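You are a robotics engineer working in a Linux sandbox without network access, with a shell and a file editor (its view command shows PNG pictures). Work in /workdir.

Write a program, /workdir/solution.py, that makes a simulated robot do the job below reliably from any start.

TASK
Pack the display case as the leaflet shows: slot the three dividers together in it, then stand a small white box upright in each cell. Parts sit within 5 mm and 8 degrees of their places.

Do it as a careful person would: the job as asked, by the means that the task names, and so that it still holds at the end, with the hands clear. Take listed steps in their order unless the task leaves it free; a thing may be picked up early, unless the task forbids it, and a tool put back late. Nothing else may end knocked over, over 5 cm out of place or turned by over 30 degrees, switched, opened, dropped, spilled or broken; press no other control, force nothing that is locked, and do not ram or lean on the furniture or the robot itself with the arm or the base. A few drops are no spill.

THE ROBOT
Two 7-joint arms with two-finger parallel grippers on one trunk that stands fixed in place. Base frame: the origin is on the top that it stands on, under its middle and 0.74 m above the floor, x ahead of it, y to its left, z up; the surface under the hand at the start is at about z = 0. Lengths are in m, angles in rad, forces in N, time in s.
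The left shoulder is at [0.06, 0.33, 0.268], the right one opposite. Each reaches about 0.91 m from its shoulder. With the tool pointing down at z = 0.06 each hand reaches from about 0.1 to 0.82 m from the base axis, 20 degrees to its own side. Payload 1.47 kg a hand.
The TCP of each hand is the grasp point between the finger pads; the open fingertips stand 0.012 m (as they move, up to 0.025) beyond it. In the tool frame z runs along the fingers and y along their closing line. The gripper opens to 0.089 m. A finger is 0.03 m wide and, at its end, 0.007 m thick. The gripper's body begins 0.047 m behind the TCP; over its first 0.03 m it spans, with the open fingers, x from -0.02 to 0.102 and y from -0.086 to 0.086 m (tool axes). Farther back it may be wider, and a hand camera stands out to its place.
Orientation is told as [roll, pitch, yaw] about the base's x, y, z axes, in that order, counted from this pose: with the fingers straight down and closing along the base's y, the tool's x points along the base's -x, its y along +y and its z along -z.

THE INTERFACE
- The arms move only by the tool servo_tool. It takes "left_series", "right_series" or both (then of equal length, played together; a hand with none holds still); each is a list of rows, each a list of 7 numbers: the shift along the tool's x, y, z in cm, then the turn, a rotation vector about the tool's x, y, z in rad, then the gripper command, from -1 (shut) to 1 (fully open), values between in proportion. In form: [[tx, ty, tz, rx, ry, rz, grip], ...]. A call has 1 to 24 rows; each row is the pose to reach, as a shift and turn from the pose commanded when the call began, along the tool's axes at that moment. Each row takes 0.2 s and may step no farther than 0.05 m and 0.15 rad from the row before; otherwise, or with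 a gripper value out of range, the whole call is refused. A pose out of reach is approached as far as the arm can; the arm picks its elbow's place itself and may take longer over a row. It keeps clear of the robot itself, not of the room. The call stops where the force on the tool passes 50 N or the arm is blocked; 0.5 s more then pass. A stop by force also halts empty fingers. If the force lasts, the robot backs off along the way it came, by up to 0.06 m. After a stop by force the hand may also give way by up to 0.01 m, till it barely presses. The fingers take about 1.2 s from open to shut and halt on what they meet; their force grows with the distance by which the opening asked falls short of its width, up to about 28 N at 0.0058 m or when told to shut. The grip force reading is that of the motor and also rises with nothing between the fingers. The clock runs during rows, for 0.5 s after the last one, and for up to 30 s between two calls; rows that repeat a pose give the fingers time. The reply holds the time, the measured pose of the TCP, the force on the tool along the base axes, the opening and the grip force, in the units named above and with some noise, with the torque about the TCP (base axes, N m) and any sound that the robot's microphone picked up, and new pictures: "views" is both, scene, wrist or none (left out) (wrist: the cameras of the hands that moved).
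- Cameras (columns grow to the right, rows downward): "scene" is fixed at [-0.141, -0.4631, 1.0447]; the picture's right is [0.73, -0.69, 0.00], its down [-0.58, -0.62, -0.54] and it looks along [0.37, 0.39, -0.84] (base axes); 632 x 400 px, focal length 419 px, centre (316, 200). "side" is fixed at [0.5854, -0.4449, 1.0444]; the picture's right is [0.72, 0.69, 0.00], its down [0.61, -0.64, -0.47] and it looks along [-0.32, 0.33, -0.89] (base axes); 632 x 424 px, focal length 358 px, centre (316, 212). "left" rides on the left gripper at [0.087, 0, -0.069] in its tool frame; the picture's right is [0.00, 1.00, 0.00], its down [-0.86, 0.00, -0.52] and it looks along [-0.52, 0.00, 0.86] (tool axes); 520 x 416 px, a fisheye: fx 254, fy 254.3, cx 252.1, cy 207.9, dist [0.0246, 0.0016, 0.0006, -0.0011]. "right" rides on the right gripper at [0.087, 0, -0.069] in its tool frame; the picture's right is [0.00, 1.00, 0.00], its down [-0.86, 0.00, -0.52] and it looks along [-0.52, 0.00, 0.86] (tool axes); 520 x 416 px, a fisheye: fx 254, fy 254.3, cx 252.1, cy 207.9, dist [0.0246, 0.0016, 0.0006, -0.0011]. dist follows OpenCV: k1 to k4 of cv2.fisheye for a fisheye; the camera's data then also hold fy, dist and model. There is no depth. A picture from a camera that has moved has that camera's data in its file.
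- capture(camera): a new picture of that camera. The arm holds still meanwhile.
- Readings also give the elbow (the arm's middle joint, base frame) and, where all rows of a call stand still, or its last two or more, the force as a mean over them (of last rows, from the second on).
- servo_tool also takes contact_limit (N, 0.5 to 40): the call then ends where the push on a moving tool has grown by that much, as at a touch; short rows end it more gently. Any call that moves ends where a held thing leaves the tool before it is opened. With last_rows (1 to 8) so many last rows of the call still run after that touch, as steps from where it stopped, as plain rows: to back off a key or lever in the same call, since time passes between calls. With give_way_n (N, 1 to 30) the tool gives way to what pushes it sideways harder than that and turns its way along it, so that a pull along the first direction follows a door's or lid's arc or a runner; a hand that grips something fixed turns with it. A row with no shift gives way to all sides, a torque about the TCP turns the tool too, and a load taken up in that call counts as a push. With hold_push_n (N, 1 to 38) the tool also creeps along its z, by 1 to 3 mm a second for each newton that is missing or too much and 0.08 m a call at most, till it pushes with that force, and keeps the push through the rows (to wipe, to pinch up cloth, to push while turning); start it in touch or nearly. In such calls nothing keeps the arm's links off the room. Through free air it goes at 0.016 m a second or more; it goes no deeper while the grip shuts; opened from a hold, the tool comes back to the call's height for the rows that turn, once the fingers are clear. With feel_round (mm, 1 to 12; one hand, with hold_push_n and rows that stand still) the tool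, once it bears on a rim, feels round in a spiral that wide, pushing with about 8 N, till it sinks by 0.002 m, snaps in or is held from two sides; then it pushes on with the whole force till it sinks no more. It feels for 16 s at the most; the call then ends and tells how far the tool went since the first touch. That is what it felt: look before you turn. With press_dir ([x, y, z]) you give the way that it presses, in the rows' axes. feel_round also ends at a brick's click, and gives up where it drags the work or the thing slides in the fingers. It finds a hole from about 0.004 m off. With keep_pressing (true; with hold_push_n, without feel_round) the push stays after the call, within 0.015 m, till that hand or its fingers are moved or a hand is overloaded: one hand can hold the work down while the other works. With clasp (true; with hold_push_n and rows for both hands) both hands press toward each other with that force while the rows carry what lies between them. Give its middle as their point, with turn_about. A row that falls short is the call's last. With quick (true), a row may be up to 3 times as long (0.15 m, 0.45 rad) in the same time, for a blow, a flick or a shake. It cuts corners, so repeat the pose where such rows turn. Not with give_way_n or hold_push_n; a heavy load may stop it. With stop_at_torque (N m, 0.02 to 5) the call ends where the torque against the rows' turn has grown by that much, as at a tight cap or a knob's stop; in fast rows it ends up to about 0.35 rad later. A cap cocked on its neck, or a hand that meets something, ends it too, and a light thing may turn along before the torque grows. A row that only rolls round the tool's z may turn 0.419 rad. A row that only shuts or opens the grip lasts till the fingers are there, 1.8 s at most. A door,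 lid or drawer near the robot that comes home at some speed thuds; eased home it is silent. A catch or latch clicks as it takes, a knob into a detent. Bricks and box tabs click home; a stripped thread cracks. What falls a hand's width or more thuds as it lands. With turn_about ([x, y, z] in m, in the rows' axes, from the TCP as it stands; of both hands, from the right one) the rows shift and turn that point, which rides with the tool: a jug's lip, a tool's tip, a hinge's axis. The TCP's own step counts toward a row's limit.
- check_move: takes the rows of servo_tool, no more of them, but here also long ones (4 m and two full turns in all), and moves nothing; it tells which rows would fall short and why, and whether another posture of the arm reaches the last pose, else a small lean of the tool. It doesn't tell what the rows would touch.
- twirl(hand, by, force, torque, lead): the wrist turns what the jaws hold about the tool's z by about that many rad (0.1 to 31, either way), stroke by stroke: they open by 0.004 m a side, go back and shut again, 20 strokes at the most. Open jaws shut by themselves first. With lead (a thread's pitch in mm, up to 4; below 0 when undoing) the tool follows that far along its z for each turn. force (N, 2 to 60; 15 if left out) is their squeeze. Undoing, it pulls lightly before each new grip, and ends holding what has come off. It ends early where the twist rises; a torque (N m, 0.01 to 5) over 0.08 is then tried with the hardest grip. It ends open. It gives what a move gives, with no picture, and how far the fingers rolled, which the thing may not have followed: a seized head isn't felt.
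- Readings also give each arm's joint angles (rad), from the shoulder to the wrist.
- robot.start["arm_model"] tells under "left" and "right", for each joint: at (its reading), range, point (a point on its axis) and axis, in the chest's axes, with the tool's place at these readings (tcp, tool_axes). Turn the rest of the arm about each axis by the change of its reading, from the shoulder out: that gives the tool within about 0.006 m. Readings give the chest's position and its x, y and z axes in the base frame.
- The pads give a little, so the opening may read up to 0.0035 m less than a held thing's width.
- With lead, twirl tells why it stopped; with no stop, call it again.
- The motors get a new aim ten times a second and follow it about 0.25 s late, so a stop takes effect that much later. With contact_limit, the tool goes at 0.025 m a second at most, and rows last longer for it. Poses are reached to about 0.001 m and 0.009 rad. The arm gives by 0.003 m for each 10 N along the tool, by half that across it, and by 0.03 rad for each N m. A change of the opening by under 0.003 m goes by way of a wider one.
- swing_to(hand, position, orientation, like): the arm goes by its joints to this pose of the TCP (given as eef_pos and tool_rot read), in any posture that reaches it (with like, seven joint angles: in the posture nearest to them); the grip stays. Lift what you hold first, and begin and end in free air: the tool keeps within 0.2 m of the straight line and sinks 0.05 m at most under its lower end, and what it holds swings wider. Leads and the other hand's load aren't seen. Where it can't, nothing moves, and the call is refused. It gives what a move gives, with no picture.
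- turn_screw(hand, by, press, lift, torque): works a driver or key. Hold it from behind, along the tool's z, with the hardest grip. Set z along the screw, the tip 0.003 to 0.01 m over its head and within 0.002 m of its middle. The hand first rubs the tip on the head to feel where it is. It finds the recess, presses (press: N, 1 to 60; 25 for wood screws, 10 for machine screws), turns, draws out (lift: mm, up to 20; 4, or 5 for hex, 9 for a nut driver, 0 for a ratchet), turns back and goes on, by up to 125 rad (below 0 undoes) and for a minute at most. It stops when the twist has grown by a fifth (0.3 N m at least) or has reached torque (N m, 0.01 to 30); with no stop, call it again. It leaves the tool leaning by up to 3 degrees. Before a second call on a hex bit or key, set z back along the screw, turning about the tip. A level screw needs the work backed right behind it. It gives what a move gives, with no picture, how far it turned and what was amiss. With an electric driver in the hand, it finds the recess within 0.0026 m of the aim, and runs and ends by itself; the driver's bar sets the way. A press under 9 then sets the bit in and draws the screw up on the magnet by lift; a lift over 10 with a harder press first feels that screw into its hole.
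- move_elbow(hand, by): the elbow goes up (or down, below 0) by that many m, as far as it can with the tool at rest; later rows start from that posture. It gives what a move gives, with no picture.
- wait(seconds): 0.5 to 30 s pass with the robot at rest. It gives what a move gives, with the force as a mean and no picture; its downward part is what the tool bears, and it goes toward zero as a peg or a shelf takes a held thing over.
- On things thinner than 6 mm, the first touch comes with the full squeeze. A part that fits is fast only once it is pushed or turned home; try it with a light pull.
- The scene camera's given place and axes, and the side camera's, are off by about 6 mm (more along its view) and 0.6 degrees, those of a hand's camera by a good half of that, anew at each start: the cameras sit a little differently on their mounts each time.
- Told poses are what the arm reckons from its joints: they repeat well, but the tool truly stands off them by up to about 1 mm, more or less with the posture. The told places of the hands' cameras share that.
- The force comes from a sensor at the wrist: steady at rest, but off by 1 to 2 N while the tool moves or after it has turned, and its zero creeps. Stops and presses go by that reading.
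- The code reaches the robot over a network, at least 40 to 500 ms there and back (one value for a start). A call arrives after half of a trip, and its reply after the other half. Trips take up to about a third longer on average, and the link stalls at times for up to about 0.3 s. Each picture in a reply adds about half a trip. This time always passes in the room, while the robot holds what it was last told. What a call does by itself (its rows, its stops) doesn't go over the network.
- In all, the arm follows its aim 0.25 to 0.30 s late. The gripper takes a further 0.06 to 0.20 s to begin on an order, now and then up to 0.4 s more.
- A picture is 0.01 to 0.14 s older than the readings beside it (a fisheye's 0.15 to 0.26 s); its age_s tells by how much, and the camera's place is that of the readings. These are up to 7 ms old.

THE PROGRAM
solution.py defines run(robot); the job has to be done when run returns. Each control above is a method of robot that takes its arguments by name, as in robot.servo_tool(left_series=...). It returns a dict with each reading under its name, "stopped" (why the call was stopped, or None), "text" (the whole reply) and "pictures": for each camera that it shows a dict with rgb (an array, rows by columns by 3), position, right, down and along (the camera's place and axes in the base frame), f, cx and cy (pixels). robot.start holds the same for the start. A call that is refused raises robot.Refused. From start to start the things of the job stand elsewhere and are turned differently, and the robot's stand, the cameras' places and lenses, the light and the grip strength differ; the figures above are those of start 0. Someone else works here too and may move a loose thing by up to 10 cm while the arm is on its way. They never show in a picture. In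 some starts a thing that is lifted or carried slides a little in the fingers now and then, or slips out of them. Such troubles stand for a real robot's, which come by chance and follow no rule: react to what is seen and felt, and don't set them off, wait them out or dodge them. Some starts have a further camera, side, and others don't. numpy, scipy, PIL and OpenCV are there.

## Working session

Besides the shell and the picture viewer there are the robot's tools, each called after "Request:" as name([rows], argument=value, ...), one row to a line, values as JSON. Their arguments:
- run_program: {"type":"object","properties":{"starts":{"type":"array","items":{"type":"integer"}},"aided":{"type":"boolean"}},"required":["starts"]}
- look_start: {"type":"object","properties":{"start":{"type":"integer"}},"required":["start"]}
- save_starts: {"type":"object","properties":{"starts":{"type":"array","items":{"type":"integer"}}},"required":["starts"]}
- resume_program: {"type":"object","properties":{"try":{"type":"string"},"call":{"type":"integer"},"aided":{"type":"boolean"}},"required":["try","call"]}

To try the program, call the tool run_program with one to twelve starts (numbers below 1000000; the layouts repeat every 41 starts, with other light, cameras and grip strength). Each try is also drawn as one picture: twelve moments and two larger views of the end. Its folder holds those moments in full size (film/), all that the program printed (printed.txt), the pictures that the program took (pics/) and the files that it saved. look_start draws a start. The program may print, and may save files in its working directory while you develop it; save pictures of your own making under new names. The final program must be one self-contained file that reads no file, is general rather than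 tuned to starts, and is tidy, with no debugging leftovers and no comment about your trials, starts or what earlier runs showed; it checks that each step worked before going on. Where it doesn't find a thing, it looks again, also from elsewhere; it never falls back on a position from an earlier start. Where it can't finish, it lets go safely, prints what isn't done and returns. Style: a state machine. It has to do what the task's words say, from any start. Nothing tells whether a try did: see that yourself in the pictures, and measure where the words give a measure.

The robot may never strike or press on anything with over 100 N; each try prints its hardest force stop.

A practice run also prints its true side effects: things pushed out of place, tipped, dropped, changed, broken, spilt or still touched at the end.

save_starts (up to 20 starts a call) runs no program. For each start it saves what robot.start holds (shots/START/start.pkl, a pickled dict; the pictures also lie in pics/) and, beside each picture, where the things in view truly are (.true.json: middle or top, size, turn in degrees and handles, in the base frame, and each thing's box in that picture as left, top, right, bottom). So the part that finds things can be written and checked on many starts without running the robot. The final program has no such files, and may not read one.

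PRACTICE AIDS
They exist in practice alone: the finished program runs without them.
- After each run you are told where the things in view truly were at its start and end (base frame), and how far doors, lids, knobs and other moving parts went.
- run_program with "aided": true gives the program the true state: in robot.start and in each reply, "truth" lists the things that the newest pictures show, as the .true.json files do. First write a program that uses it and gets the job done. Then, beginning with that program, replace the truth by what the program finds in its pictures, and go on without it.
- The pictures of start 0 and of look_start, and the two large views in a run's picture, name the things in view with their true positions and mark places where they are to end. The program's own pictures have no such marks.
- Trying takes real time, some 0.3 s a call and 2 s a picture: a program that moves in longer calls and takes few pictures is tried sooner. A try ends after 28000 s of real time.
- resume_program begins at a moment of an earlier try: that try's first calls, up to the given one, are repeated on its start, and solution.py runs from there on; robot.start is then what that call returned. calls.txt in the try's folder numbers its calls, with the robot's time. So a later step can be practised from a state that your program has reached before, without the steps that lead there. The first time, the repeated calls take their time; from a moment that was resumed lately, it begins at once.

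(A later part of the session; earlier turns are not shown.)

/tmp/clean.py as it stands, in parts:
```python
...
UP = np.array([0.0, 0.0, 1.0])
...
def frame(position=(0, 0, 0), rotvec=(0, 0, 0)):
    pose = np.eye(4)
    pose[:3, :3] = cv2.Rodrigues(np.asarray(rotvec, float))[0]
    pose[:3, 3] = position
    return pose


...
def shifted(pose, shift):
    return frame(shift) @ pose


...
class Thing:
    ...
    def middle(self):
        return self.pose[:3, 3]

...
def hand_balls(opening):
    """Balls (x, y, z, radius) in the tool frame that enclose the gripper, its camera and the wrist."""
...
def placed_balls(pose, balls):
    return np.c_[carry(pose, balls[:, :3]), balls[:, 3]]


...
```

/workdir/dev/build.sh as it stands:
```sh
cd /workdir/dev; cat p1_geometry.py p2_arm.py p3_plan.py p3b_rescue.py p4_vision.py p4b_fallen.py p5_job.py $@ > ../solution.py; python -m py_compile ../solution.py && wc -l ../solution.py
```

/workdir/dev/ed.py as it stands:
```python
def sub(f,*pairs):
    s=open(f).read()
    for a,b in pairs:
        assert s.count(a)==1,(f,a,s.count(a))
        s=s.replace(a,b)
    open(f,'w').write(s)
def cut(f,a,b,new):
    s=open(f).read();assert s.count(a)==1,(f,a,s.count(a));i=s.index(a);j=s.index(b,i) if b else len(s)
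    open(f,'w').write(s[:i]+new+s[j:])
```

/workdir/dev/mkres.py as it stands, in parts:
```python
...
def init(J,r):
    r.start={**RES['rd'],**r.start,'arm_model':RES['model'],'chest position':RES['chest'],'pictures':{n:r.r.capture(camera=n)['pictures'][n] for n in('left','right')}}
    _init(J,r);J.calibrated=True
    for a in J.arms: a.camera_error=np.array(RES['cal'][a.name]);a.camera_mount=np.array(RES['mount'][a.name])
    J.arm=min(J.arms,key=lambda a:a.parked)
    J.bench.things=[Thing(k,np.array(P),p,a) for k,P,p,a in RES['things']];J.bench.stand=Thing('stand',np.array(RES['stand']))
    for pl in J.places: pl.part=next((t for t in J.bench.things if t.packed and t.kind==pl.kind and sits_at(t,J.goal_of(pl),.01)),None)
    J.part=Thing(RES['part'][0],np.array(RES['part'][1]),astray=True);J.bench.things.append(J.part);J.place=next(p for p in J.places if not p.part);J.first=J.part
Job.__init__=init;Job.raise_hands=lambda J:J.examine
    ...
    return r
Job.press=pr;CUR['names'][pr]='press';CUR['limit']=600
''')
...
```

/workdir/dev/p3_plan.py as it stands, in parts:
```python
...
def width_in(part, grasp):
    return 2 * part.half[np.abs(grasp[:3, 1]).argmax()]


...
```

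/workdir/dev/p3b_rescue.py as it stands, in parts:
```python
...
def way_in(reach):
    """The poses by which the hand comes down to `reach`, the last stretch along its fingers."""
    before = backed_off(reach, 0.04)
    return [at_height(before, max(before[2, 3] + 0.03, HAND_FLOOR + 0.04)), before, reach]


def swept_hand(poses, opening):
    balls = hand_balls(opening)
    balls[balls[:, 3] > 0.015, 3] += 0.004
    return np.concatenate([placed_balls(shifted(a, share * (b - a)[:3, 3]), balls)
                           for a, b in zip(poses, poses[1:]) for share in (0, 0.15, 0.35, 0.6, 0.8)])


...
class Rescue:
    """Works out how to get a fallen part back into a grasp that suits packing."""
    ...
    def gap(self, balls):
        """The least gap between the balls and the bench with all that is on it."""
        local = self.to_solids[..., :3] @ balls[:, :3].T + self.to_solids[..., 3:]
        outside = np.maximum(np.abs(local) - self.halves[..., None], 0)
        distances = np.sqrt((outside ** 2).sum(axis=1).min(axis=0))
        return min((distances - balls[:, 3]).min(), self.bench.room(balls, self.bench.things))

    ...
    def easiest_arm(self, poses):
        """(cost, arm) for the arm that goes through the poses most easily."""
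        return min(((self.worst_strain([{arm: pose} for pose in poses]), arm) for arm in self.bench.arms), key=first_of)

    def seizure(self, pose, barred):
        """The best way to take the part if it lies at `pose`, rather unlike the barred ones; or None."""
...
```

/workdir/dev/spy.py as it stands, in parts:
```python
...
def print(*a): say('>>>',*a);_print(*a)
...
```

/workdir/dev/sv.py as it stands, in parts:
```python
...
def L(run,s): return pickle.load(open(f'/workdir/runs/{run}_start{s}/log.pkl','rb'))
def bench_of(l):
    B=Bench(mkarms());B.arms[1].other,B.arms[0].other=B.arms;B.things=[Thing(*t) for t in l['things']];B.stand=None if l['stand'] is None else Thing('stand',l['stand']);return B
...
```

View /workdir/runs/044_start124/film.png

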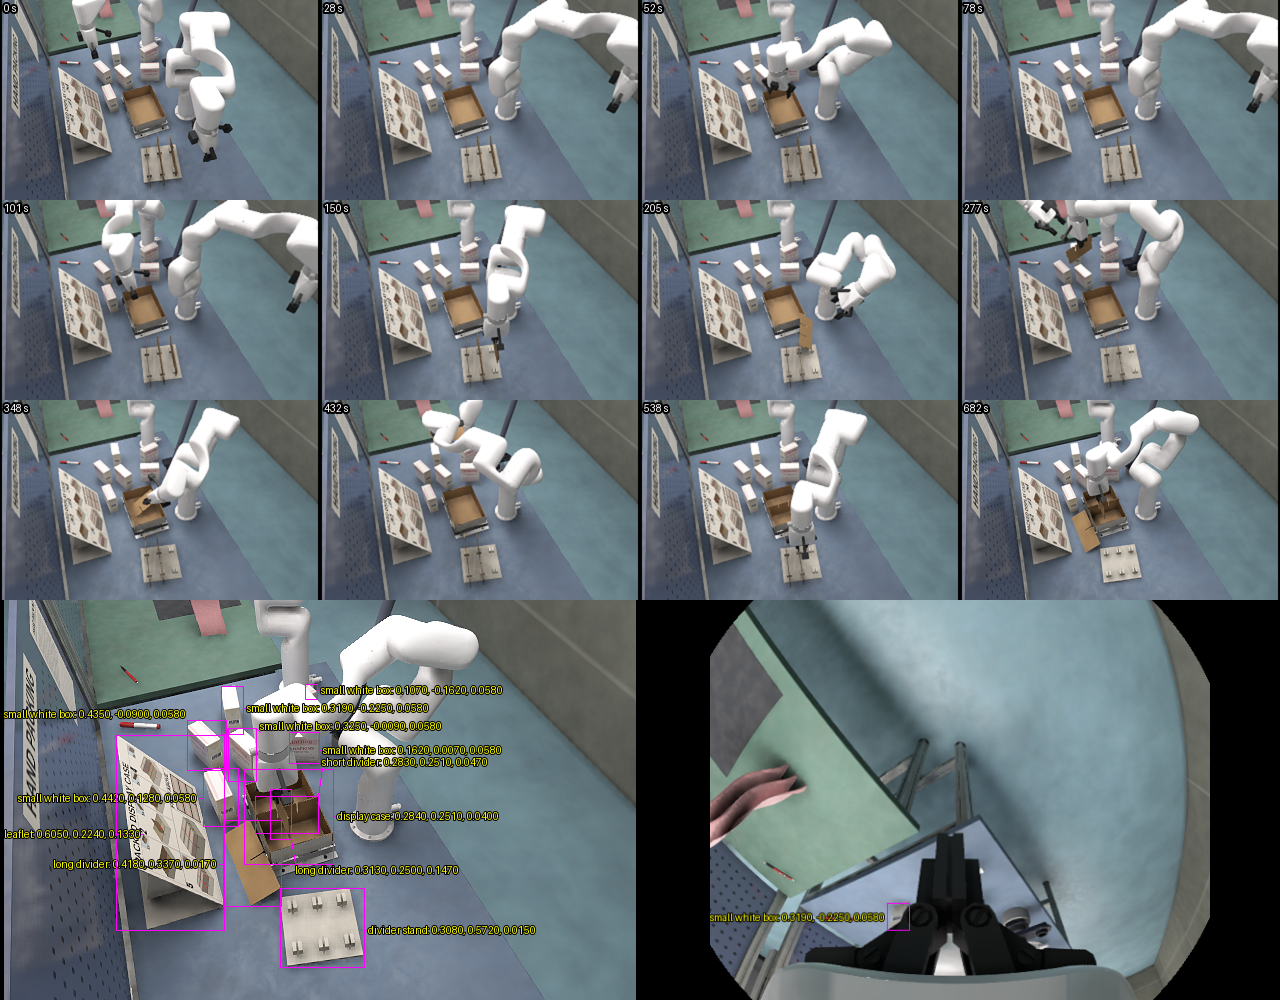

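```bash
cd /workdir/dev; sed -i "s/;J.first=J.part/;J.first=J.part;J.put_off.add(J.part)/; s/CUR\['limit'\]=600/CUR['limit']=1300/" mkres.py; python mkres.py 039 124 $(python - <<'E'
caps=[c.split()[0] for c in open('/workdir/runs/039_start124/calls.txt') if 'capture' in c];print(caps.index('328'))
E
); sh build.sh spy.py res.py; grep -n "" ../runs/039_start124/out.txt | sed -n '/576\|577\|59[0-9] /,$p' | head -70 | cut -c1-170; cat p3b_rescue.py
```

```text
call 328
2639 ../solution.py
3:104 #16 find_parts [] [('ca', 285, 250), ('le', 577, 232), ('sh', 245, 586), ('lo', 306, 573), ('lo', 366, 559), ('bo', 162, 6), ('bo', 108, -162), ('bo', 443, 129), ('
4:104 #16 choose the short divider left cost 0.1 lean 0.0 off 0 [245.  586.5] 
5:DROP short divider 5 of 11 [266.8 403.2]
6:>>> Setback: the short divider is not in the fingers, which stand 0 mm apart
7:159 #20 recover left -> search
8:175 #23 search left -> find_fallen
9:   found short divider 0.58 [231. 450.  69.] tilt 47 err [-0.1 -1.7  0.4  0.9]
10:   found short divider 0.55 [232. 453.  69.] tilt 48 err [ 1.   1.1 -0.2  2. ]
11:   found short divider 0.64 [232. 452.  68.] tilt 48 err [ 0.9  0.4 -1.2  2.4]
12:209 #27 examine left -> judge
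13:209 #27 rescue seize left first 0 cost 0.1 slant 0.8 at [-10.    0.   38.5] suits True
14:261 #27 seize left -> lift_out
15:267 #27 lift_out left -> regrasp
16:267 #27 regrasp left -> show
17:   found short divider 0.53 [329.  31. 301.] tilt 1 err [-0.1 -0.4 -0.3 -0.4]
18:   corrected [ 1.  -0.  -0.1] [-0.   0.4  0. ] err [-0.1 -0.4 -0.3 -0.4]
19:283 #29 show left -> level
20:295 #30 level left -> bring
21:DROP short divider 6 of 7 [274.7 250. ]
22:>>> Setback: the short divider is not in the fingers, which stand 0 mm apart
23:302 #30 recover left -> search
24:320 #33 search left -> find_fallen
25:   found short divider 0.46 [276. 218.  44.] tilt 85 err [ 1.3  0.8  0.4 -1.4]
26:   found short divider 0.46 [277. 218.  45.] tilt 86 err [ 2.4  0.7  1.1 -0.2]
27:   found short divider 0.50 [274. 217.  44.] tilt 86 err [-1.3 -0.3  0.1  0.5]
28:348 #37 examine left -> judge
29:348 #37 rescue seize left first -1 cost 3.3 slant 0.2 at [-3.1 -8.5  0. ] suits False
30:398 #37 seize left -> lift_out
31:405 #37 lift_out left -> regrasp
32:405 #37 regrasp left -> show
33:   found short divider 0.32 [333.  32. 300.] tilt 90 err [-0.8  0.5  0.  -0.5]
34:   corrected [-3.1  0.6 -0.6] [-0.6 -1.3  0.8] err [-0.8  0.5  0.  -0.5]
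35:418 #39 show left -> hand_over
36:449 #39 hand_over right -> show
37:   found short divider 0.53 [331. -31. 299.] tilt 2 err [ 0.2 -0.2 -0.6  0.6]
38:   corrected [-2.9 -0.  -2. ] [ 0.   1.7 -0. ] err [ 0.4  0.2 -0.6  0.6]
39:470 #41 show right -> level
40:481 #42 level right -> bring
41:   522 #45 press misses 0
42:522 #45 choose the far long divider left cost 0.0 lean 0.0 off -30 [305.5 572.9] 
43:DROP long divider 7 of 9 [313.9 315.7]
44:>>> Setback: the long divider is not in the fingers, which stand 0 mm apart
45:559 #49 recover left -> search
46:577 #52 search left -> find_fallen
47:   found long divider 0.75 [417. 337.  20.] tilt 111 err [-0.9  0.4  2.8  0.9]
48:   found long divider 0.76 [418. 337.  18.] tilt 110 err [-0.   0.2  0.7  0.4]
49:   found long divider 0.84 [418. 337.  17.] tilt 111 err [-0.  -0.4  0.3  1.1]
50:607 #56 examine left -> judge
51:607 #56 rescue seize left first 1 cost 4.6 slant 0.2 at [-100.   -9.    0.] suits False
52:   stop seize row 4 (left hand): the force on the tool changed  [423.4 437.6  27.9] F [0.4, -1.0, 1.8]
53:660 #56 seize left -> lift_out
54:>>> Setback: the long divider is not in the fingers, which stand 72 mm apart
55:   stop recover row 3 (left hand): the held thing left the tool;  [425.7 437.1  37.7] F [1.2, 0.0, 0.0]
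56:666 #56 recover left -> search
57:682 #59 search left -> find_fallen
58:   found long divider 0.86 [419. 335.  19.] tilt 111 err [0.2 1.2 1.9 1.1]
59:   found long divider 0.89 [419. 335.  19.] tilt 111 err [0.  1.  1.6 1.4]
60:   found long divider 0.86 [419. 335.  18.] tilt 111 err [0.3 0.6 1.2 0.6]
61:711 #63 examine left -> judge
62:711 #63 rescue seize left first -1 cost 4.2 slant 0.2 at [80.  9.  0.] suits False
63:   stop seize row 3 (left hand): the force on the tool changed  [421.4 415.2  28.6] F [-0.1, -0.1, 1.1]
64:771 #63 seize left -> lift_out
65:   stop lift_out row 6 (left hand): the held thing left the tool;  [420.8 415.8  47. ] F [1.8, -0.2, 0.2]
66:>>> Setback: the long divider is not in the fingers, which stand 71 mm apart
67:779 #63 recover left -> search
68:798 #66 search left -> find_fallen
69:   found long divider 0.85 [422. 334.  16.] tilt 107 err [ 0.1 -0.3 -1.  -3.7]
70:   found long divider 0.86 [422. 334.  17.] tilt 110 err [ 0.1  0.2  0.4 -0.5]
71:   found long divider 0.87 [422. 334.  18.] tilt 110 err [ 0.2 -0.1  0.8 -0.6]
72:827 #70 examine left -> judge

# ------------------------------------------------------------------------------ planning for fallen parts

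SPAN_ROLL = 0.14        # of the hand, so that one finger comes down beside a flat divider before the other
SPAN_GAP = 0.005        # between that finger and the divider
NUDGE = 0.0035          # by which it then pushes the divider
TIPPING_INSET = 0.007   # from the edge of a lying box to where the fingertips press on it
TIPPING_END = -0.034    # where they have got to, from that edge's foot, when the box is raised
TIPPING_LEAN = 0.5      # of that hand, away from the rising box
RAISED = 0.78           # the angle at which the box then stands
FOLLOW_THROUGH = 0.034  # by which the fingertips go down from there to push its foot under it
MOST_SLANT = 0.95       # of a hand that stands a box on the bench
PINCH_LEANS = (0, 0.35, -0.35, 0.7, -0.7)
STANDOFF = 0.08
OPEN_GROUND = (0.3, 0)  # where both arms reach best


@dataclass
class Seizure:
    """One way to take a part as it lies."""
    grasp: np.ndarray   # the tool's pose in the part's frame once the fingers have shut
    reach: np.ndarray   # its pose there as the fingers arrive
    opening: float
    cost: float
    skew: float = 0     # the angle between the two poses
    first: int = 0      # where the fingers span a divider's height: the side of the one that leads
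    arm: Arm = None

    def key(self):
        return tuple(self.reach.round(3).flat)


def regrasps_after(part, grasp):
    """A divider may have to be handed over; a box is righted by a quarter turn each time that it is stood down."""
    if part.kind == "box":
        return np.ceil((slant_of(grasp) - MOST_SLANT) / (np.pi / 2))
    return not suits_packing(part, grasp)


def seizures(part):
    """Pinches on all four edges, also somewhat askew, and for a divider spans across either face."""
    x, y, z = part.half
    for edge, end, lean in itertools.product(range(4), (0, np.pi), PINCH_LEANS):
        offsets = np.arange(0.01, (z if edge % 2 else x) - 0.008, 0.02)
        for offset in (*offsets, *-offsets):
            grasp = pinch(part, end, offset, lean, edge)
            if part.distance(carry(part.pose @ grasp, CAMERA_PLACE)) < 0.028:
                continue
            cost = 0.7 * abs(lean) + 0.5 * abs(offset) / x + 2 * regrasps_after(part, grasp)
            yield Seizure(grasp, grasp, 2 * y + 0.008, cost + 1)
            for skew in (0, 0.25, -0.25, 0.5, -0.5):
                opening = min(2 * y / np.cos(skew) + 0.03 * abs(skew) + 0.016, FULL_OPENING)
                reach = grasp @ turned_about((0, 0, 0.012), (skew, 0, 0))
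                yield Seizure(grasp, reach, opening, cost + 2.5 * abs(skew), abs(skew))
    offsets = np.arange(-0.1, 0.11, 0.02) if part.kind != "box" else np.zeros(0)
    for face, end, lean, first in itertools.product((-1, 1), (0, np.pi), (0, 0.35, -0.35), (-1, 1)):
        for offset in offsets[np.abs(offsets) < x - 0.018]:
            tips = frame((offset, 0, 0), (face * np.pi / 2, 0, 0)) @ tool_pose((0, 0, 0), end, lean)
            rolled = tips @ frame((0, first * SPAN_GAP, 0)) @ turned_about((0, first * z, 0), (first * SPAN_ROLL, 0, 0))
            tip = fingertip(FULL_OPENING)
            yield Seizure(backed_off(tips, tip - 0.003), backed_off(rolled, tip + 0.004), FULL_OPENING,
                          2.6 + 20 * abs(offset) + 2 * abs(lean), SPAN_ROLL, first)


def way_in(reach):
    """The poses by which the hand comes down to `reach`, the last stretch along its fingers."""
    before = backed_off(reach, 0.04)
    return [at_height(before, max(before[2, 3] + 0.03, HAND_FLOOR + 0.04)), before, reach]


def swept_hand(poses, opening):
    balls = hand_balls(opening)
    balls[balls[:, 3] > 0.015, 3] += 0.004
    return np.concatenate([placed_balls(shifted(a, share * (b - a)[:3, 3]), balls)
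                           for a, b in zip(poses, poses[1:]) for share in (0, 0.15, 0.35, 0.6, 0.8)])


def spot_of(pose):
    return tuple((pose[:2, 3] / 0.04).round())


@dataclass
class Tipping:
    """The shut fingers press on a lying box by one edge and draw it back, as one tips a book off a shelf."""
    hinge: np.ndarray   # on the edge below, which stays on the bench; x is level, toward the end that rises
    risen: float        # the angle at which the box lies
    turn: float         # of the hand, from the hinge's x
    arm: Arm = None
    grasp: np.ndarray = None    # in which the other hand takes the raised end, if it gets there

    @property
    def key(self):
        return spot_of(self.hinge), self.turn

    def stroke(self):
        """The tool's first and last pose."""
        x, _, z = carry(frame(rotvec=(0, -self.risen, 0)), (TIPPING_INSET, 0, SIZES["box"][1]))
        hand = tool_pose((FINGER_THICKNESS, 0, fingertip(0)), self.turn)
        return [self.hinge @ frame((tips, 0, z), (0, -TIPPING_LEAN, 0)) @ hand for tips in (x, TIPPING_END)]

    def outcome(self, pose, angle):
        return self.hinge @ frame(rotvec=(0, self.risen - angle, 0)) @ inverse(self.hinge) @ pose


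class Rescue:
    """Works out how to get a fallen part back into a grasp that suits packing."""

    def __init__(self, bench, part):
        self.bench, self.part = bench, part
        solids = bench.solids([part])
        self.to_solids = np.array([inverse(solid.pose)[:3] for solid in solids])
        self.halves = np.array([solid.half for solid in solids])

    def gap(self, balls):
        """The least gap between the balls and the bench with all that is on it."""
        local = self.to_solids[..., :3] @ balls[:, :3].T + self.to_solids[..., 3:]
        outside = np.maximum(np.abs(local) - self.halves[..., None], 0)
        distances = np.sqrt((outside ** 2).sum(axis=1).min(axis=0))
        return min((distances - balls[:, 3]).min(), self.bench.room(balls, self.bench.things))

    def tightness(self, poses, opening):
        gap = self.gap(swept_hand(poses, opening))
        return max(0, 1 - gap / 0.008) if gap > 0.0015 else np.inf

    def strain(self, poses):
        """What it costs the arms to take up their poses ({arm: pose}); infinite where a link would touch."""
        cost = sum(arm.strain(pose) for arm, pose in poses.items())
        links = {arm: arm.parked_balls for arm in self.bench.arms}
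        for arm, pose in poses.items():
            joints = arm.elbow_up(pose) if np.isfinite(cost) else None
            if joints is None or abs(joints[6]) > 2.9:
                return np.inf
            links[arm] = arm.link_balls(joints)
        for arm, pose in poses.items():
            hand = placed_balls(pose, hand_balls(0.05))
            gap = min(self.gap(links[arm][3:]) - 0.01, ball_gap(hand, links[arm][:6]) - 0.014,
                      ball_gap(np.r_[links[arm], hand], links[arm.other]) - 0.018)
            cost += max(0, 1 - gap / 0.04) if gap > 0 else np.inf
        return cost

    def worst_strain(self, stages):
        worst = max(arm.strain(pose) for poses in stages for arm, pose in poses.items())
        for poses in stages:
            if np.isfinite(worst):
                worst = max(worst, self.strain(poses))
        return worst

    def easiest_arm(self, poses):
        """(cost, arm) for the arm that goes through the poses most easily."""
        return min(((self.worst_strain([{arm: pose} for pose in poses]), arm) for arm in self.bench.arms), key=first_of)

    def seizure(self, pose, barred):
        """The best way to take the part if it lies at `pose`, rather unlike the barred ones; or None."""
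        failed = list({way.key: way.skew for way in self.seizures if way.key in barred}.values())
        options = [(way.cost + slant_of(pose @ way.reach) * (2.5 if way.first else 1) + failed.count(way.skew), way)
                   for way in self.seizures if (pose @ way.reach)[2, 2] < 0.1 and way.key not in barred]
        best, least = None, np.inf
        for cost, option in sorted(options, key=first_of):
            if cost > least - 0.2:
                break
            reach = pose @ option.reach
            if not option.first and reach[2, 3] < abs(reach[2, 1]) * option.opening / 2:
                continue
            shut = (pose @ option.grasp @ frame((0, -0.007 * option.first, -0.007))) if option.first else reach
            path = [*way_in(reach), shut, shifted(shut, 0.1 * UP)]
            cost += self.tightness(path, option.opening)
            if cost < least and self.gap(placed_balls(reach, hand_balls(width_in(self.part, option.grasp)))) < 0:
                continue
            if cost < least and self.part.kind != "box" and not suits_packing(self.part, option.grasp):
                cost += 0.15 * min((cost for _, cost in self.takeovers(option.grasp)), default=np.inf)
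            if cost < least:
                strain, arm = self.easiest_arm([path[0], reach])
                if cost + strain < least:
                    best, least = replace(option, arm=arm), cost + strain
        return best

    def seizures(self):
        return list(seizures(self.part))

    def takeovers(self, given):
        """The grasps, with their costs, in which the other hand can take a divider out of the grasp `given`."""
        giver = placed_balls(given, hand_balls(min(width_in(self.part, given) + 0.016, FULL_OPENING)))
        taker = hand_balls(approach_opening(self.part))
        by_an_end = [(pinch(self.part, end, 0, 0, edge), 20) for end in (0, np.pi) for edge in (1, 3)]
        gaps = [(grasp, cost, ball_gap(giver, placed_balls(grasp, taker)))
                for grasp, cost in (*grasps(self.part, TAKING_OFFSETS), *by_an_end)]
        return [(grasp, cost + 4 * max(0, 1 - gap / 0.03)) for grasp, cost, gap in gaps if gap > 0.012]

    def meeting(self, giver, given, taken):
        """The pose in mid-air at which both arms best reach their grasps on the part, or None."""
        wrists = [backed_off(grasp, WRIST_LENGTH)[:3, 3] for grasp in (given, taken)]
        left = giver.side * unit(wrists[0] - wrists[1])
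        ahead = unit(np.cross(left, wrists[0] + wrists[1] + 1e-4))
        level = np.eye(4)
        level[:3, :3] = ahead, left, np.cross(ahead, left)
        options = []
        for x, pitch, yaw in itertools.product((0.33, 0.27), np.arange(-3, 3.1, 0.4), (0, -0.35, 0.35)):
            pose = upright((x, 0, 0.37), yaw) @ frame(rotvec=(0, pitch, 0)) @ level
            tools = {giver: pose @ given, giver.other: pose @ taken}
            options.append((sum(slant_of(tool) - 0.5 * tool[0, 2] for tool in tools.values()) + abs(yaw), pose, tools))
        best, least = None, np.inf
        for cost, pose, tools in sorted(options, key=first_of):
            if cost < least:
                waiting = {arm: backed_off(tool, STANDOFF) for arm, tool in tools.items()}
                cost += self.strain(tools) + self.strain(waiting) + self.tightness([*tools.values()] * 2, 0.05)
                if cost < least:
                    best, least = pose, cost
        return best

    def tipping(self, pose, barred, hands=2):
        """The best way to tip the box up if it lies on one of its large faces at `pose`, or None."""
        if self.part.kind != "box" or abs(pose[2, 1]) < 0.7:
            return None
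        options, side = [], np.sign(pose[2, 1])
        for quarter, turn in itertools.product(range(4), (-np.pi / 2, np.pi / 2)):
            turned = pose @ quarter_turn(quarter)
            hinge = frame(carry(turned, self.part.half * (0, -side, -1)))
            along = side * turned[:3, 0]
            ahead = unit(np.cross(along, UP))
            hinge[:3, :3] = np.transpose([ahead, along, np.cross(ahead, along)])
            way = Tipping(hinge, np.arcsin(turned[2, 2]), turn)
            if hinge[2, 3] < 0.012 and abs(along[2]) < 0.15 and way.key not in barred:
                detour = 0.5 * min(quarter, 4 - quarter) + 10 * abs(along[2])
                options += [(cost + detour, option) for cost, option in self.casts(way, pose, quarter, hands) if cost < np.inf]
        return min(options, key=first_of, default=(0, None))[1]

    def casts(self, way, pose, edge, hands):
        """The tipping, with its cost, for each arm that can press and each grasp in which the other can help."""
        first, last = way.stroke()
        raised, stood = way.outcome(pose, RAISED), way.outcome(pose, np.pi / 2)
        path = [*way_in(first), last, shifted(last, -FOLLOW_THROUGH * UP * (hands == 1))]
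        tightness = self.tightness([*path, *way_in(path[-1])[::-1]], 0)
        clear = np.isfinite(tightness) and self.gap(self.skin_at(raised)) > 0
        for arm in self.bench.arms if clear else ():
            cost = tightness + self.worst_strain([{arm: tool} for tool in (path[0], first, path[-1])])
            if hands == 1 and self.gap(self.skin_at(stood)) > 0:
                yield cost, replace(way, arm=arm)
            for end, lean in itertools.product((0, np.pi), PINCH_LEANS if hands == 2 and np.isfinite(cost) else ()):
                grasp = pinch(self.part, end, 0, lean, edge)
                high, before, reach = way_in(raised @ grasp)
                extra = self.tightness([high, before, reach, shifted(reach, 0.1 * UP)], FULL_OPENING)
                if np.isfinite(extra):
                    extra += self.worst_strain([{arm: last, arm.other: tool} for tool in (reach, high, arm.other.aside)])
                    yield cost + extra + abs(lean) + 2 * regrasps_after(self.part, grasp), replace(way, arm=arm, grasp=grasp)

    def skin_at(self, pose):
        """Balls of no size on the part, a little above `pose`."""
        return placed_balls(shifted(pose, 0.008 * UP), load_balls(self.part, np.eye(4)))

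    def drag(self, barred, anywhere=False):
        """(arm, first and last tool pose) to drag the part to where it can be taken, or just toward open ground."""
        part, options = self.part, []
        skin = self.skin_at(part.pose)
        snug = min(0.004, self.gap(skin) - 0.0005)
        for angle in np.arange(0, 2 * np.pi, np.pi / 6):
            for count in range(1, 49):
                shift = 0.005 * count * np.array([np.cos(angle), np.sin(angle), 0])
                toward_the_edge = shift[0] < -0.001 and part.middle[0] + shift[0] < 0.05
                if toward_the_edge or self.gap(skin + (*shift, 0)) < (snug if count < 4 else max(snug, 0.001)):
                    break
                if count in (6, 12, 20, 32, 48):
                    options.append((count + 20 * np.linalg.norm(part.middle[:2] + shift[:2] - OPEN_GROUND), shift))
        shifts = [shift for _, shift in sorted(options, key=first_of) if spot_of(shifted(part.pose, shift)) not in barred]
        helpful = (shift for shift in shifts
                   if any(plan(shifted(part.pose, 0.9 * shift), barred) for plan in (self.tipping, self.seizure)))
        inward = sorted(shifts, key=lambda shift: np.linalg.norm(part.middle[:2] + shift[:2] - OPEN_GROUND))
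        return next(filter(None, map(self.stroke, inward if anywhere else helpful)), None)

    def stroke(self, shift):
        """(arm, first and last tool pose) to move the part by `shift` with the shut fingers on its upper face."""
        part, options = self.part, []
        face = np.abs(part.pose[2, :3] / part.half).argmax()
        middle = part.middle + part.pose[:3, face] * np.sign(part.pose[2, face]) * part.half[face]
        for share, heading in itertools.product((0, -0.5, 0.5), np.arange(0, 2 * np.pi, np.pi / 3)):
            start = tool_pose(middle + share * part.half[0] * part.pose[:3, 0] + fingertip(0) * UP, heading)
            path = [*way_in(start)[:2], shifted(start, 0.003 * UP), shifted(start, shift + 0.003 * UP)]
            if not (share and options) and np.isfinite(self.tightness([*path, way_in(path[-1])[0]], 0)):
                cost, arm = self.easiest_arm([path[0], path[-1]])
                options += [(cost, (arm, start, shifted(start, shift)))] if np.isfinite(cost) else []
        return min(options, key=first_of, default=(0, None))[1]
```

```bash
cd /workdir/dev; cat sv.py; cat p3_plan.py
```

```text
from vt import *
import pickle
def L(run,s): return pickle.load(open(f'/workdir/runs/{run}_start{s}/log.pkl','rb'))
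def bench_of(l):
    B=Bench(mkarms());B.arms[1].other,B.arms[0].other=B.arms;B.things=[Thing(*t) for t in l['things']];B.stand=None if l['stand'] is None else Thing('stand',l['stand']);return B
if __name__=='__main__':
    ims=[];C={}
    for a in sys.argv[3:]:
        s,i=a.split(':');C[s]=C.get(s) or L(sys.argv[1],s);l=C[s][int(i)];v=mkview(l)
        im=wire(v,[Thing(*l['part'])]) if l['part'] and l['tag']in('show','examine') else img(v);cv2.putText(im,a+' '+l['tag'],(5,15),0,.5,(0,255,255));ims.append(im)
    n=3 if len(ims)!=4 else 2
    while len(ims)%n and len(ims)>n: ims.append(0*ims[0])
    cv2.imwrite(f'/workdir/v/{sys.argv[2]}.png',np.vstack([np.hstack(ims[k:k+n]) for k in range(0,len(ims),n)]))

# ------------------------------------------------------------------------------ planning

MAST = np.array([(0.03, 0, 0.085, 0.04), (0, 0, 0.03, 0.045), (-0.07, 0, 0.085, 0.04)]
                + [(*point, 0.024) for point in np.linspace((0, 0, 0.1), (-0.19, 0, 0.75), 20)])
CARRY_FLOOR = 0.145     # the lowest that a load's underside travels
# A long divider is held off its middle, where the fingers would land on the short one.
PICKING_OFFSETS = {"box": (0, -0.02, 0.02), "short divider": (0, 0.02), "long divider": (0.03, 0.05)}
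TAKING_OFFSETS = {"short divider": (0, -0.03, 0.03, -0.055, 0.055), "long divider": (0.03, -0.03, 0.055, -0.055)}


@dataclass
class Transfer:
    """One way to take a part and put it somewhere."""
    arm: Arm
    part: Thing
    grasp: np.ndarray   # the tool's pose in the part's frame
    goal: np.ndarray    # the part's pose when put down
    cost: float
    packs: bool         # False if the part is only stood elsewhere

    @property
    def key(self):
        return self.arm, self.part, *self.grasp.round(3).flat, *self.goal.round(2).flat


class Bench:
    """What is known to stand on the bench, and the ways round it."""

    def __init__(self, arms):
        self.arms = arms
        self.things = []
        self.stand = None

    def all(self, kind, packed=None):
        return [t for t in self.things if kind in t.kind and packed in (None, t.packed)]

    @property
    def case(self):
        return next(iter(self.all("case")), None)

    @property
    def packing(self):
        """The case and what is in it."""
        return [thing for thing in self.things if thing.packed or thing is self.case]

    def solids(self, skip=()):
        """The things in detail, with what holds the case and the dividers, and the arms."""
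        def block(kind, owner, middle, size):
            return Thing(kind, at_height(owner, 0) @ frame(middle), size=size)

        case, (length, width, height) = self.case.pose, SIZES["case"]
        solids = [thing for thing in self.things if thing not in (*skip, self.case)]
        solids.append(block("lining", case, (0, 0, CARD / 2), (length - CARD, width - CARD, CARD)))
        for s in (-1, 1):
            for kind, inset in (("wall", CARD / 2), ("lining", 3 * CARD / 2)):
                solids += [block(kind, case, (s * (length - inset) / 2, 0, height / 2), (CARD / 2, width - inset, height)),
                           block(kind, case, (0, s * (width - inset) / 2, height / 2), (length - inset, CARD / 2, height))]
            solids += [block("bracket", case, (s * (length / 2 + 0.004), 0, 0.015), (0.006, width + 0.012, 0.03)),
                       block("bracket", case, (s * (length / 2 + 0.016), 0, 0.003), (0.03, width + 0.012, 0.006))]
        if self.stand:
            solids.append(block("plate", self.stand.pose, (0, 0, STAND_FLOOR / 2), SIZES["plate"]))
            solids += [block("jaws", self.stand.pose, (x, y, 0.015), (0.024, 0.024, 0.03))
                       for x in (-0.055, 0.055) for _, y in STAND_SLOTS]
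        return solids + [block("flange", frame(arm.shoulder), (0, 0, 0.006), (0.11, 0.11, 0.012)) for arm in self.arms]

    def room(self, balls, skip=()):
        """The least gap between the balls and the bench, its back board, the things and the mast."""
        points, radii = balls[:, :3], balls[:, 3]
        gaps = [points[:, 2]] + [thing.distance(points) for thing in self.things if thing not in skip]
        if self.case:
            gaps.append(self.case.middle[0] + BOARD_BEHIND_CASE - points[:, 0])
        return min([ball_gap(balls, MAST)] + [(gap - radii).min() for gap in gaps])

    def leeway(self, arm, pose, joints, opening, other, load=None, skip=()):
        """The least gap round the arm, its hand and its load (balls in the tool frame); `other` is the other arm."""
        links = arm.link_balls(joints)
        hand = placed_balls(pose, hand_balls(opening))
        moving = np.r_[links[3:], hand]
        gap = min(self.room(moving, skip), ball_gap(moving, other) - 0.018, ball_gap(hand, links[:6]) - 0.014)
        if load is not None:
            load = placed_balls(pose, load)
            gap = min(gap, self.room(load, skip), ball_gap(load, np.r_[links, other]), load[:, 2].min() - 0.05)
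        return gap

    def free_places(self, part):
        """Upright poses of `part` on the bench, clear of everything; the roomy and central ones first."""
        places = lattice(np.arange(0.22, 0.56, 0.04), np.arange(-0.48, 0.49, 0.04), np.arange(4) * np.pi / 4)
        poses = [upright((x, y, part.half[2]), yaw) for x, y, yaw in places]
        skins = np.array([carry(pose, part.skin()) for pose in poses])
        rooms = np.min([thing.distance(skins).min(axis=1) for thing in (*self.solids([part]), self.case)], axis=0)
        costs = np.hypot(places[:, 0] - 0.35, places[:, 1]) + 8 * np.maximum(0.09 - rooms, 0)
        return [poses[k] for k in np.argsort(costs) if rooms[k] > 0.025]

    def ways(self, arm, start, end):
        """Paths from `start` to `end`, shortest first; each turns the hand the way its wrist allows."""
        a, b = start[:3, 3], end[:3, 3]
        headings = []
        for pose in (start, end):
            nominal = arm.azimuth(pose[:3, 3]) + arm.span_and_roll(pose)[1]
            headings.append(nominal + wrap(heading_of(pose) - nominal))
        tilts = [inverse(upright(pose[:3, 3], heading_of(pose))) @ pose for pose in (start, end)]
        z = (a[2] + b[2]) / 2
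        vias = [[]] + [[(x, (a[1] + b[1]) / 2, z)] for x in (0.2, 0.27, 0.34, 0.41)]
        vias += [[(x, a[1], a[2]), (x, b[1], b[2])] for x in (0.27, 0.34, 0.41)]
        vias += [[(b[0], a[1], z)], [(a[0], b[1], z)]]
        for radius in (0.27, 0.34, 0.44):
            angles = np.linspace(arm.azimuth(a), arm.azimuth(b), 4)
            vias.append([(*(arm.shoulder[:2] + radius * np.array([np.cos(t), np.sin(t)])), z) for t in angles])
        for top in (max(a[2], b[2]), 0.36):
            vias.append([(*a[:2], max(a[2], top)), (*b[:2], max(b[2], top))])
        lines = [np.array([a, *via, b]) for via in vias]
        lengths = [np.r_[0, np.cumsum(np.linalg.norm(np.diff(line, axis=0), axis=1) + 1e-6)] for line in lines]
        for line, length in sorted(zip(lines, lengths), key=lambda pair: pair[1][-1]):
            for window in ((0, 1), (0.3, 0.7), (0.5, 1), (0, 0.5)):
                turning = np.hypot(headings[1] - headings[0], apart(*tilts)[1]) / (window[1] - window[0])
                path = []
                for share in np.linspace(0, 1, 2 + int(max(length[-1] / 0.04, turning / 0.13)))[1:]:
                    position = [np.interp(share * length[-1], length, axis) for axis in line.T]
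                    turned = np.interp(share, window, (0, 1))
                    path.append(upright(position, np.interp(turned, (0, 1), headings)) @ between(*tilts, turned))
                yield path

    def routes(self, arm, start, end, opening, load=None, skip=()):
        """The clear paths from `start` to `end`; those that pass something narrowly come last."""
        last, other = arm.elbow_up(end), arm.other.balls()
        if last is None:
            return
        at_start, at_end = (self.leeway(arm, pose, joints, opening, other, load, skip)
                            for pose, joints in ((start, arm.joints), (end, last)))
        needed, wanted = np.minimum((0.005, 0.015), min(at_start, at_end) - 0.003)
        narrow = []
        for path in self.ways(arm, start, end) if at_end > 0 else ():
            joints, gap = arm.joints, np.inf
            for pose in path:
                joints = arm.solve(pose, joints)
                if joints is None or abs(joints[6]) > 3.0:
                    break
                gap = min(gap, self.leeway(arm, pose, joints, opening, other, load, skip))
                if gap < needed:
                    break
            else:
                if gap < wanted:
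                    narrow.append((-gap, path))
                else:
                    yield path
        yield from (path for _, path in sorted(narrow, key=first_of))

    def column_cost(self, arm, part, grasp, pose, opening, skip):
        """What it costs to hold `part` at `pose` and straight above it, up to carrying height."""
        low = pose @ grasp
        high = lifted(part, pose) @ grasp
        cost = arm.strain(low) + arm.strain(high)
        if not np.isfinite(cost):
            return np.inf
        gap = np.inf
        for share in (0, 0.5, 1):
            tool = between(low, high, share)
            joints = arm.elbow_up(tool)
            if joints is None:
                return np.inf
            gap = min(gap, self.leeway(arm, tool, joints, opening, arm.other.parked_balls, skip=skip))
        return cost + 3 * max(0, 1 - gap / 0.015) ** 2 if gap > 0 else np.inf

    def pickups(self, part, pose):
        """The (arm, grasp, cost) by which `part` can be lifted if it stands at `pose`, cheapest first."""
        options = [(arm, grasp, cost + self.column_cost(arm, part, grasp, pose, approach_opening(part), [part]))
                   for arm in self.arms for grasp, cost in grasps(part, PICKING_OFFSETS)]
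        return sorted((option for option in options if np.isfinite(option[2])), key=lambda option: option[2])

    def cheapest_transfer(self, part, goal, pickups, barred):
        """The cheapest way to bring `part` to `goal`, either end first, or None."""
        packs = self.case.distance(goal[:3, 3]) < 0
        opening, skip = (2 * part.half[1], [part, *self.packing]) if packs else (approach_opening(part), [part])
        best, least = None, np.inf
        for (arm, grasp, cost), pose in itertools.product(pickups, (goal, turned_about(goal[:3, 3], np.pi * UP) @ goal)):
            option = Transfer(arm, part, grasp, pose, cost, packs)
            if cost < least and option.key not in barred:
                option.cost += self.column_cost(arm, part, grasp, pose, opening, skip)
                if option.cost < least:
                    best, least = option, option.cost
        return best


def ball_gap(first, second):
    distances = np.linalg.norm(first[:, None, :3] - second[None, :, :3], axis=2)
    return (distances - first[:, None, 3] - second[None, :, 3]).min()


def lifted(part, pose):
    return at_height(pose, CARRY_FLOOR + np.abs(pose[2, :3]) @ part.half)


def load_balls(part, grasp):
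    points = carry(inverse(grasp), part.skin())
    return np.c_[points, np.zeros(len(points))]


def approach_opening(part):
    return 2 * part.half[1] + 0.020


def width_in(part, grasp):
    return 2 * part.half[np.abs(grasp[:3, 1]).argmax()]


def quarter_turn(count):
    return frame(rotvec=(0, count * np.pi / 2, 0))


def pinch(part, end, offset, lean, edge=0, depth=0.030):
    """The tool's pose in the part's frame for a pinch on its top, or on the edge so many quarter turns on."""
    beyond = fingertip(2 * part.half[1]) * np.cos(lean) + FINGER_WIDTH / 2 * abs(np.sin(lean))
    position = (offset - 0.012 * np.sin(lean), 0, part.half[0 if edge % 2 else 2] - depth + beyond)
    return quarter_turn(edge) @ upright((0, 0, 0), end) @ tool_pose(position, 0, lean)


def grasps(part, offsets):
    """Pinches on the top of `part`, with their costs; the first of the offsets is the best."""
    for end, offset, lean in itertools.product((0, np.pi), offsets[part.kind], (0, 0.2, -0.2, 0.4, -0.4)):
        grasp = pinch(part, end, offset, lean, depth=0.022 if part.kind == "box" else 0.030)
        yield grasp, 2.5 * abs(lean) + 1.2 * (offset != offsets[part.kind][0])


def suits_packing(part, grasp):
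    """Whether a divider can be lowered into the case in this grasp."""
    x, _, z = carry(grasp, (0, 0, fingertip(2 * part.half[1])))
    least = 0.02 if part.kind == "long divider" else 0
    return slant_of(grasp) < 0.5 and least <= abs(x) < part.half[0] - 0.025 and 0.007 < part.half[2] - z < 0.042


def view_pose(target, heading, lean, distance):
    """The tool pose from which the hand's camera sees `target` clear of the fingers."""
    pose = tool_pose(target, heading, lean)
    return pose @ frame(-CAMERA_PLACE - distance * np.array([-np.sin(0.28), 0, np.cos(0.28)]))
```

```bash
cd /workdir/dev; cat > t_y1.py <<'E'
from sv import *
Lg=L('044','124');l=Lg[8]
B=bench_of(l)
print([(t.kind,t.middle.round(3),t.astray) for t in B.things if 'div' in t.kind])
part=[t for t in B.things if t.astray][0]
R=Rescue(B,part)
print(R.seizure(part.pose,()))
pose=part.pose
rows=[]
for o in R.seizures:
    if not o.first or (pose@o.reach)[2,2]>=.1: continue
    reach=pose@o.reach
    shut=pose@o.grasp@frame((0,-.007*o.first,-.007))
    path=[*way_in(reach),shut,shifted(shut,.1*UP)]
    g=R.gap(swept_hand(path,o.opening));g0=R.gap(placed_balls(reach,hand_balls(o.opening)));g1=R.gap(placed_balls(shut,hand_balls(o.opening)))
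    g2=R.gap(placed_balls(reach,hand_balls(width_in(part,o.grasp))))
    rows.append((o.cost,o.first,o.grasp[0,3],g*1e3,g0*1e3,g1*1e3,g2*1e3,R.easiest_arm([path[0],reach])[0] if g>-0.002 else -1))
for r in sorted(rows,key=lambda r:-r[3])[:20]: print(np.round(r,2))
E
OMP_NUM_THREADS=1 python t_y1.py
```

```text
[('short divider', array([0.28, 0.25, 0.05]), False), ('long divider', array([0.42, 0.34, 0.02]), True)]
Seizure(grasp=array([[-0.94,  0.  ,  0.34, -0.11],
       [ 0.  , -1.  ,  0.  ,  0.  ],
       [ 0.34,  0.  ,  0.94, -0.04],
       [ 0.  ,  0.  ,  0.  ,  1.  ]]), reach=array([[-0.94,  0.08,  0.33, -0.11],
       [ 0.  , -0.97,  0.25, -0.  ],
       [ 0.34,  0.23,  0.91, -0.04],
       [ 0.  ,  0.  ,  0.  ,  1.  ]]), opening=np.float64(0.026596255071953158), cost=np.float64(3.3302510460251042), skew=0.25, first=0, arm=<vt.Arm object at 0x7f877fe69bd0>)
[ 4.6   1.   -0.1   1.02 18.04  1.02 17.74  0.  ]
[ 4.6  -1.   -0.1   1.02 18.04  1.02 17.74  0.  ]
[ 4.2   1.   -0.08  1.01 18.02  1.01 17.73  0.  ]
[ 4.2  -1.   -0.08  1.01 18.02  1.01 17.73  0.  ]
[ 3.8   1.   -0.06  1.    4.83  1.    4.86  0.  ]
[ 3.8  -1.   -0.06  1.    4.83  1.    4.86  0.  ]
[ 4.6  -1.   -0.1   0.45  0.7   6.06  0.58  0.  ]
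[ 4.6   1.   -0.1   0.45  0.7   6.06  0.58  0.  ]
[ 4.2  -1.   -0.08 -1.36  0.69  6.05  0.56  0.  ]
[ 4.2   1.   -0.08 -1.36  0.69  6.05  0.56  0.  ]
[ 5.3   1.   -0.1  -2.93 13.36 -2.93 13.09 -1.  ]
[ 5.3  -1.   -0.1  -2.93 13.36 -2.93 13.09 -1.  ]
[ 4.9   1.   -0.08 -2.95 13.35 -2.95 13.08 -1.  ]
[ 4.9  -1.   -0.08 -2.95 13.35 -2.95 13.08 -1.  ]
[ 5.3   1.   -0.1  -2.95 13.34 -2.95 13.07 -1.  ]
[ 5.3  -1.   -0.1  -2.95 13.34 -2.95 13.07 -1.  ]
[ 4.5   1.   -0.06 -2.96  8.08 -2.96  7.99 -1.  ]
[ 4.5  -1.   -0.06 -2.96  8.08 -2.96  7.99 -1.  ]
[ 4.9   1.   -0.08 -2.96  8.72 -2.96  8.64 -1.  ]
[ 4.9  -1.   -0.08 -2.96  8.72 -2.96  8.64 -1.  ]
```

```bash
cd /workdir/dev; python - <<'E'
from ed import *
sub('p3b_rescue.py',("""            shut = (pose @ option.grasp @ frame((0, -0.007 * option.first, -0.007))) if option.first else reach
""","""            short = 0.007 + 0.008 * abs(pose[2, 2])
            shut = (pose @ option.grasp @ frame((0, -0.007 * option.first, -short))) if option.first else reach
"""))
E
sh build.sh spy.py res.py
```

```text
2640 ../solution.py
```

Request:
resume_program(try="039_start124", call=328, aided=true)

```text
start 124: the program ran to its end; ended at 1181 s after 272 calls; force stops 0; side effects: none; picture: runs/045_start124/film.png
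truly, at the start (base frame, m): short divider middle [0.246, 0.586, 0.052], turned -103.0 degrees; long divider middle [0.306, 0.573, 0.052], turned -103.0 degrees; long divider middle [0.366, 0.559, 0.052], turned -103.0 degrees; small white box middle [0.162, 0.007, 0.058], turned -18.0 degrees; small white box middle [0.107, -0.162, 0.058], turned 16.0 degrees; small white box middle [0.325, -0.009, 0.058], turned -70.0 degrees; small white box middle [0.319, -0.225, 0.058], turned 82.0 degrees; small white box middle [0.442, 0.128, 0.058], turned -85.0 degrees; small white box middle [0.435, -0.09, 0.058], turned -70.0 degrees; leaflet middle [0.605, 0.224, 0.133], turned -92.0 degrees; divider stand middle [0.306, 0.573, 0.015], turned -103.0 degrees; display case middle [0.285, 0.25, 0.04], turned -90.0 degrees
truly, at the end (base frame, m): short divider middle [0.285, 0.251, 0.047], turned 0.0 degrees; long divider middle [0.314, 0.251, 0.047], turned 90.0 degrees; long divider middle [0.369, 0.558, 0.052], turned -102.0 degrees; small white box middle [0.162, 0.007, 0.058], turned -18.0 degrees; small white box middle [0.107, -0.162, 0.058], turned 16.0 degrees; small white box middle [0.325, -0.009, 0.058], turned -70.0 degrees; small white box middle [0.319, -0.225, 0.058], turned 82.0 degrees; small white box middle [0.442, 0.128, 0.058], turned -85.0 degrees; small white box middle [0.435, -0.09, 0.058], turned -70.0 degrees; display case middle [0.284, 0.251, 0.04], turned -90.0 degrees; leaflet middle [0.605, 0.224, 0.133], turned -92.0 degrees; divider stand middle [0.308, 0.572, 0.015], turned -102.0 degrees
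Setback: the long divider is not in the fingers, which stand 71 mm apart
```

```bash
cd /workdir; cat runs/045_start124/out.txt | cut -c1-200
```

```text
begin
   found long divider 0.52 [418. 336.  16.] tilt 109 err [ 0.1 -0.5 -1.  -0.6]
599 #3 examine left -> examine
   found long divider 0.84 [418. 337.  18.] tilt 110 err [0.  0.2 0.6 0.3]
633 #7 examine left -> judge
633 #7 rescue seize left first -1 cost 3.8 slant 0.2 at [60.  9.  0.] suits False
   stop seize row 7 (left hand): the force on the tool changed  [419.9 396.1  40.3] F [0.1, -0.4, 0.2]
699 #7 seize left -> lift_out
>>> Setback: the long divider is not in the fingers, which stand 71 mm apart
708 #7 recover left -> search
726 #10 search left -> find_fallen
   found long divider 0.84 [425. 336.   3.] tilt 89 err [ 0.8 -0.3  0.7 -0.9]
   found long divider 0.78 [424. 336.   3.] tilt 90 err [0.1 0.1 1.3 0.1]
   found long divider 0.85 [424. 337.   2.] tilt 89 err [ 0.2  0.8 -0.  -0.6]
756 #14 examine left -> judge
756 #14 rescue drag 
   stop drag row 11 (left hand): the force on the tool changed [424.5 336.8  27.4] F [0.0, -0.2, 0.7]
   F 3.3 7.7
810 #14 drag left -> examine
   found long divider 0.78 [425. 309.   2.] tilt 90 err [-0.3  1.  -0.3 -0.2]
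   PUSHED [('stand', array([306., 573.,  52.]), array([308., 573.,  52.]))]
   found long divider 0.79 [425. 309.   2.] tilt 90 err [ 0.   0.5 -0.3  0.2]
832 #18 examine left -> judge
832 #18 rescue drag 
   stop drag row 10 (left hand): the force on the tool changed [425.2 308.7  27.7] F [0.1, 0.0, 0.4]
   F 2.7 7.3
895 #18 drag left -> examine
   found long divider 0.96 [453. 352.   2.] tilt 90 err [ 0.5 -0.4 -0.1 -0.4]
919 #22 examine left -> judge
919 #22 rescue drag 
   stop drag row 10 (left hand): the force on the tool changed [453.5 351.8  27.4] F [-0.4, 0.0, 0.5]
   F 3.2 8.2
977 #22 drag left -> examine
   found long divider 0.96 [442. 375.   2.] tilt 89 err [-0.2 -0.6  0.1 -0.9]
1001 #26 examine left -> judge
1001 #26 rescue seize left first -1 cost 3.8 slant 0.1 at [-60.  -9.   0.] suits False
   stop seize row 11 (left hand): the force on the tool changed [447.9 435.2  18.5] F [-0.3, 0.2, 0.6]
   stop seize row 6 (left hand): the force on the tool changed  [438.  434.   12.5] F [-0.3, -0.1, 0.6]
1059 #26 seize left -> lift_out
1066 #26 lift_out left -> regrasp
1066 #26 regrasp left -> show
   found long divider 0.54 [332.  27. 296.] tilt 89 err [ 1.4  0.1  0.4 -0.7]
   corrected [-1.5 -3.7 -0.8] [ 0.5 -0.   1.3] err [ 1.4  0.1  0.4 -0.7]
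1081 #28 show left -> hand_over
1111 #28 hand_over right -> show
   found long divider 0.58 [329. -28. 301.] tilt 1 err [0.5 0.9 0.5 0.7]
   corrected [1.3 0.  0.2] [0.  0.5 0. ] err [0.1 0.1 0.5 0.3]
1134 #30 show right -> level
1144 #31 level right -> bring
   stop insert row 18 (right hand): the force on the tool change [313.6 282.4  85.2] F [-0.3, -0.3, 0.6]
   1181 #34 press misses 0
DONE ok
real s 629 cpu 166
```

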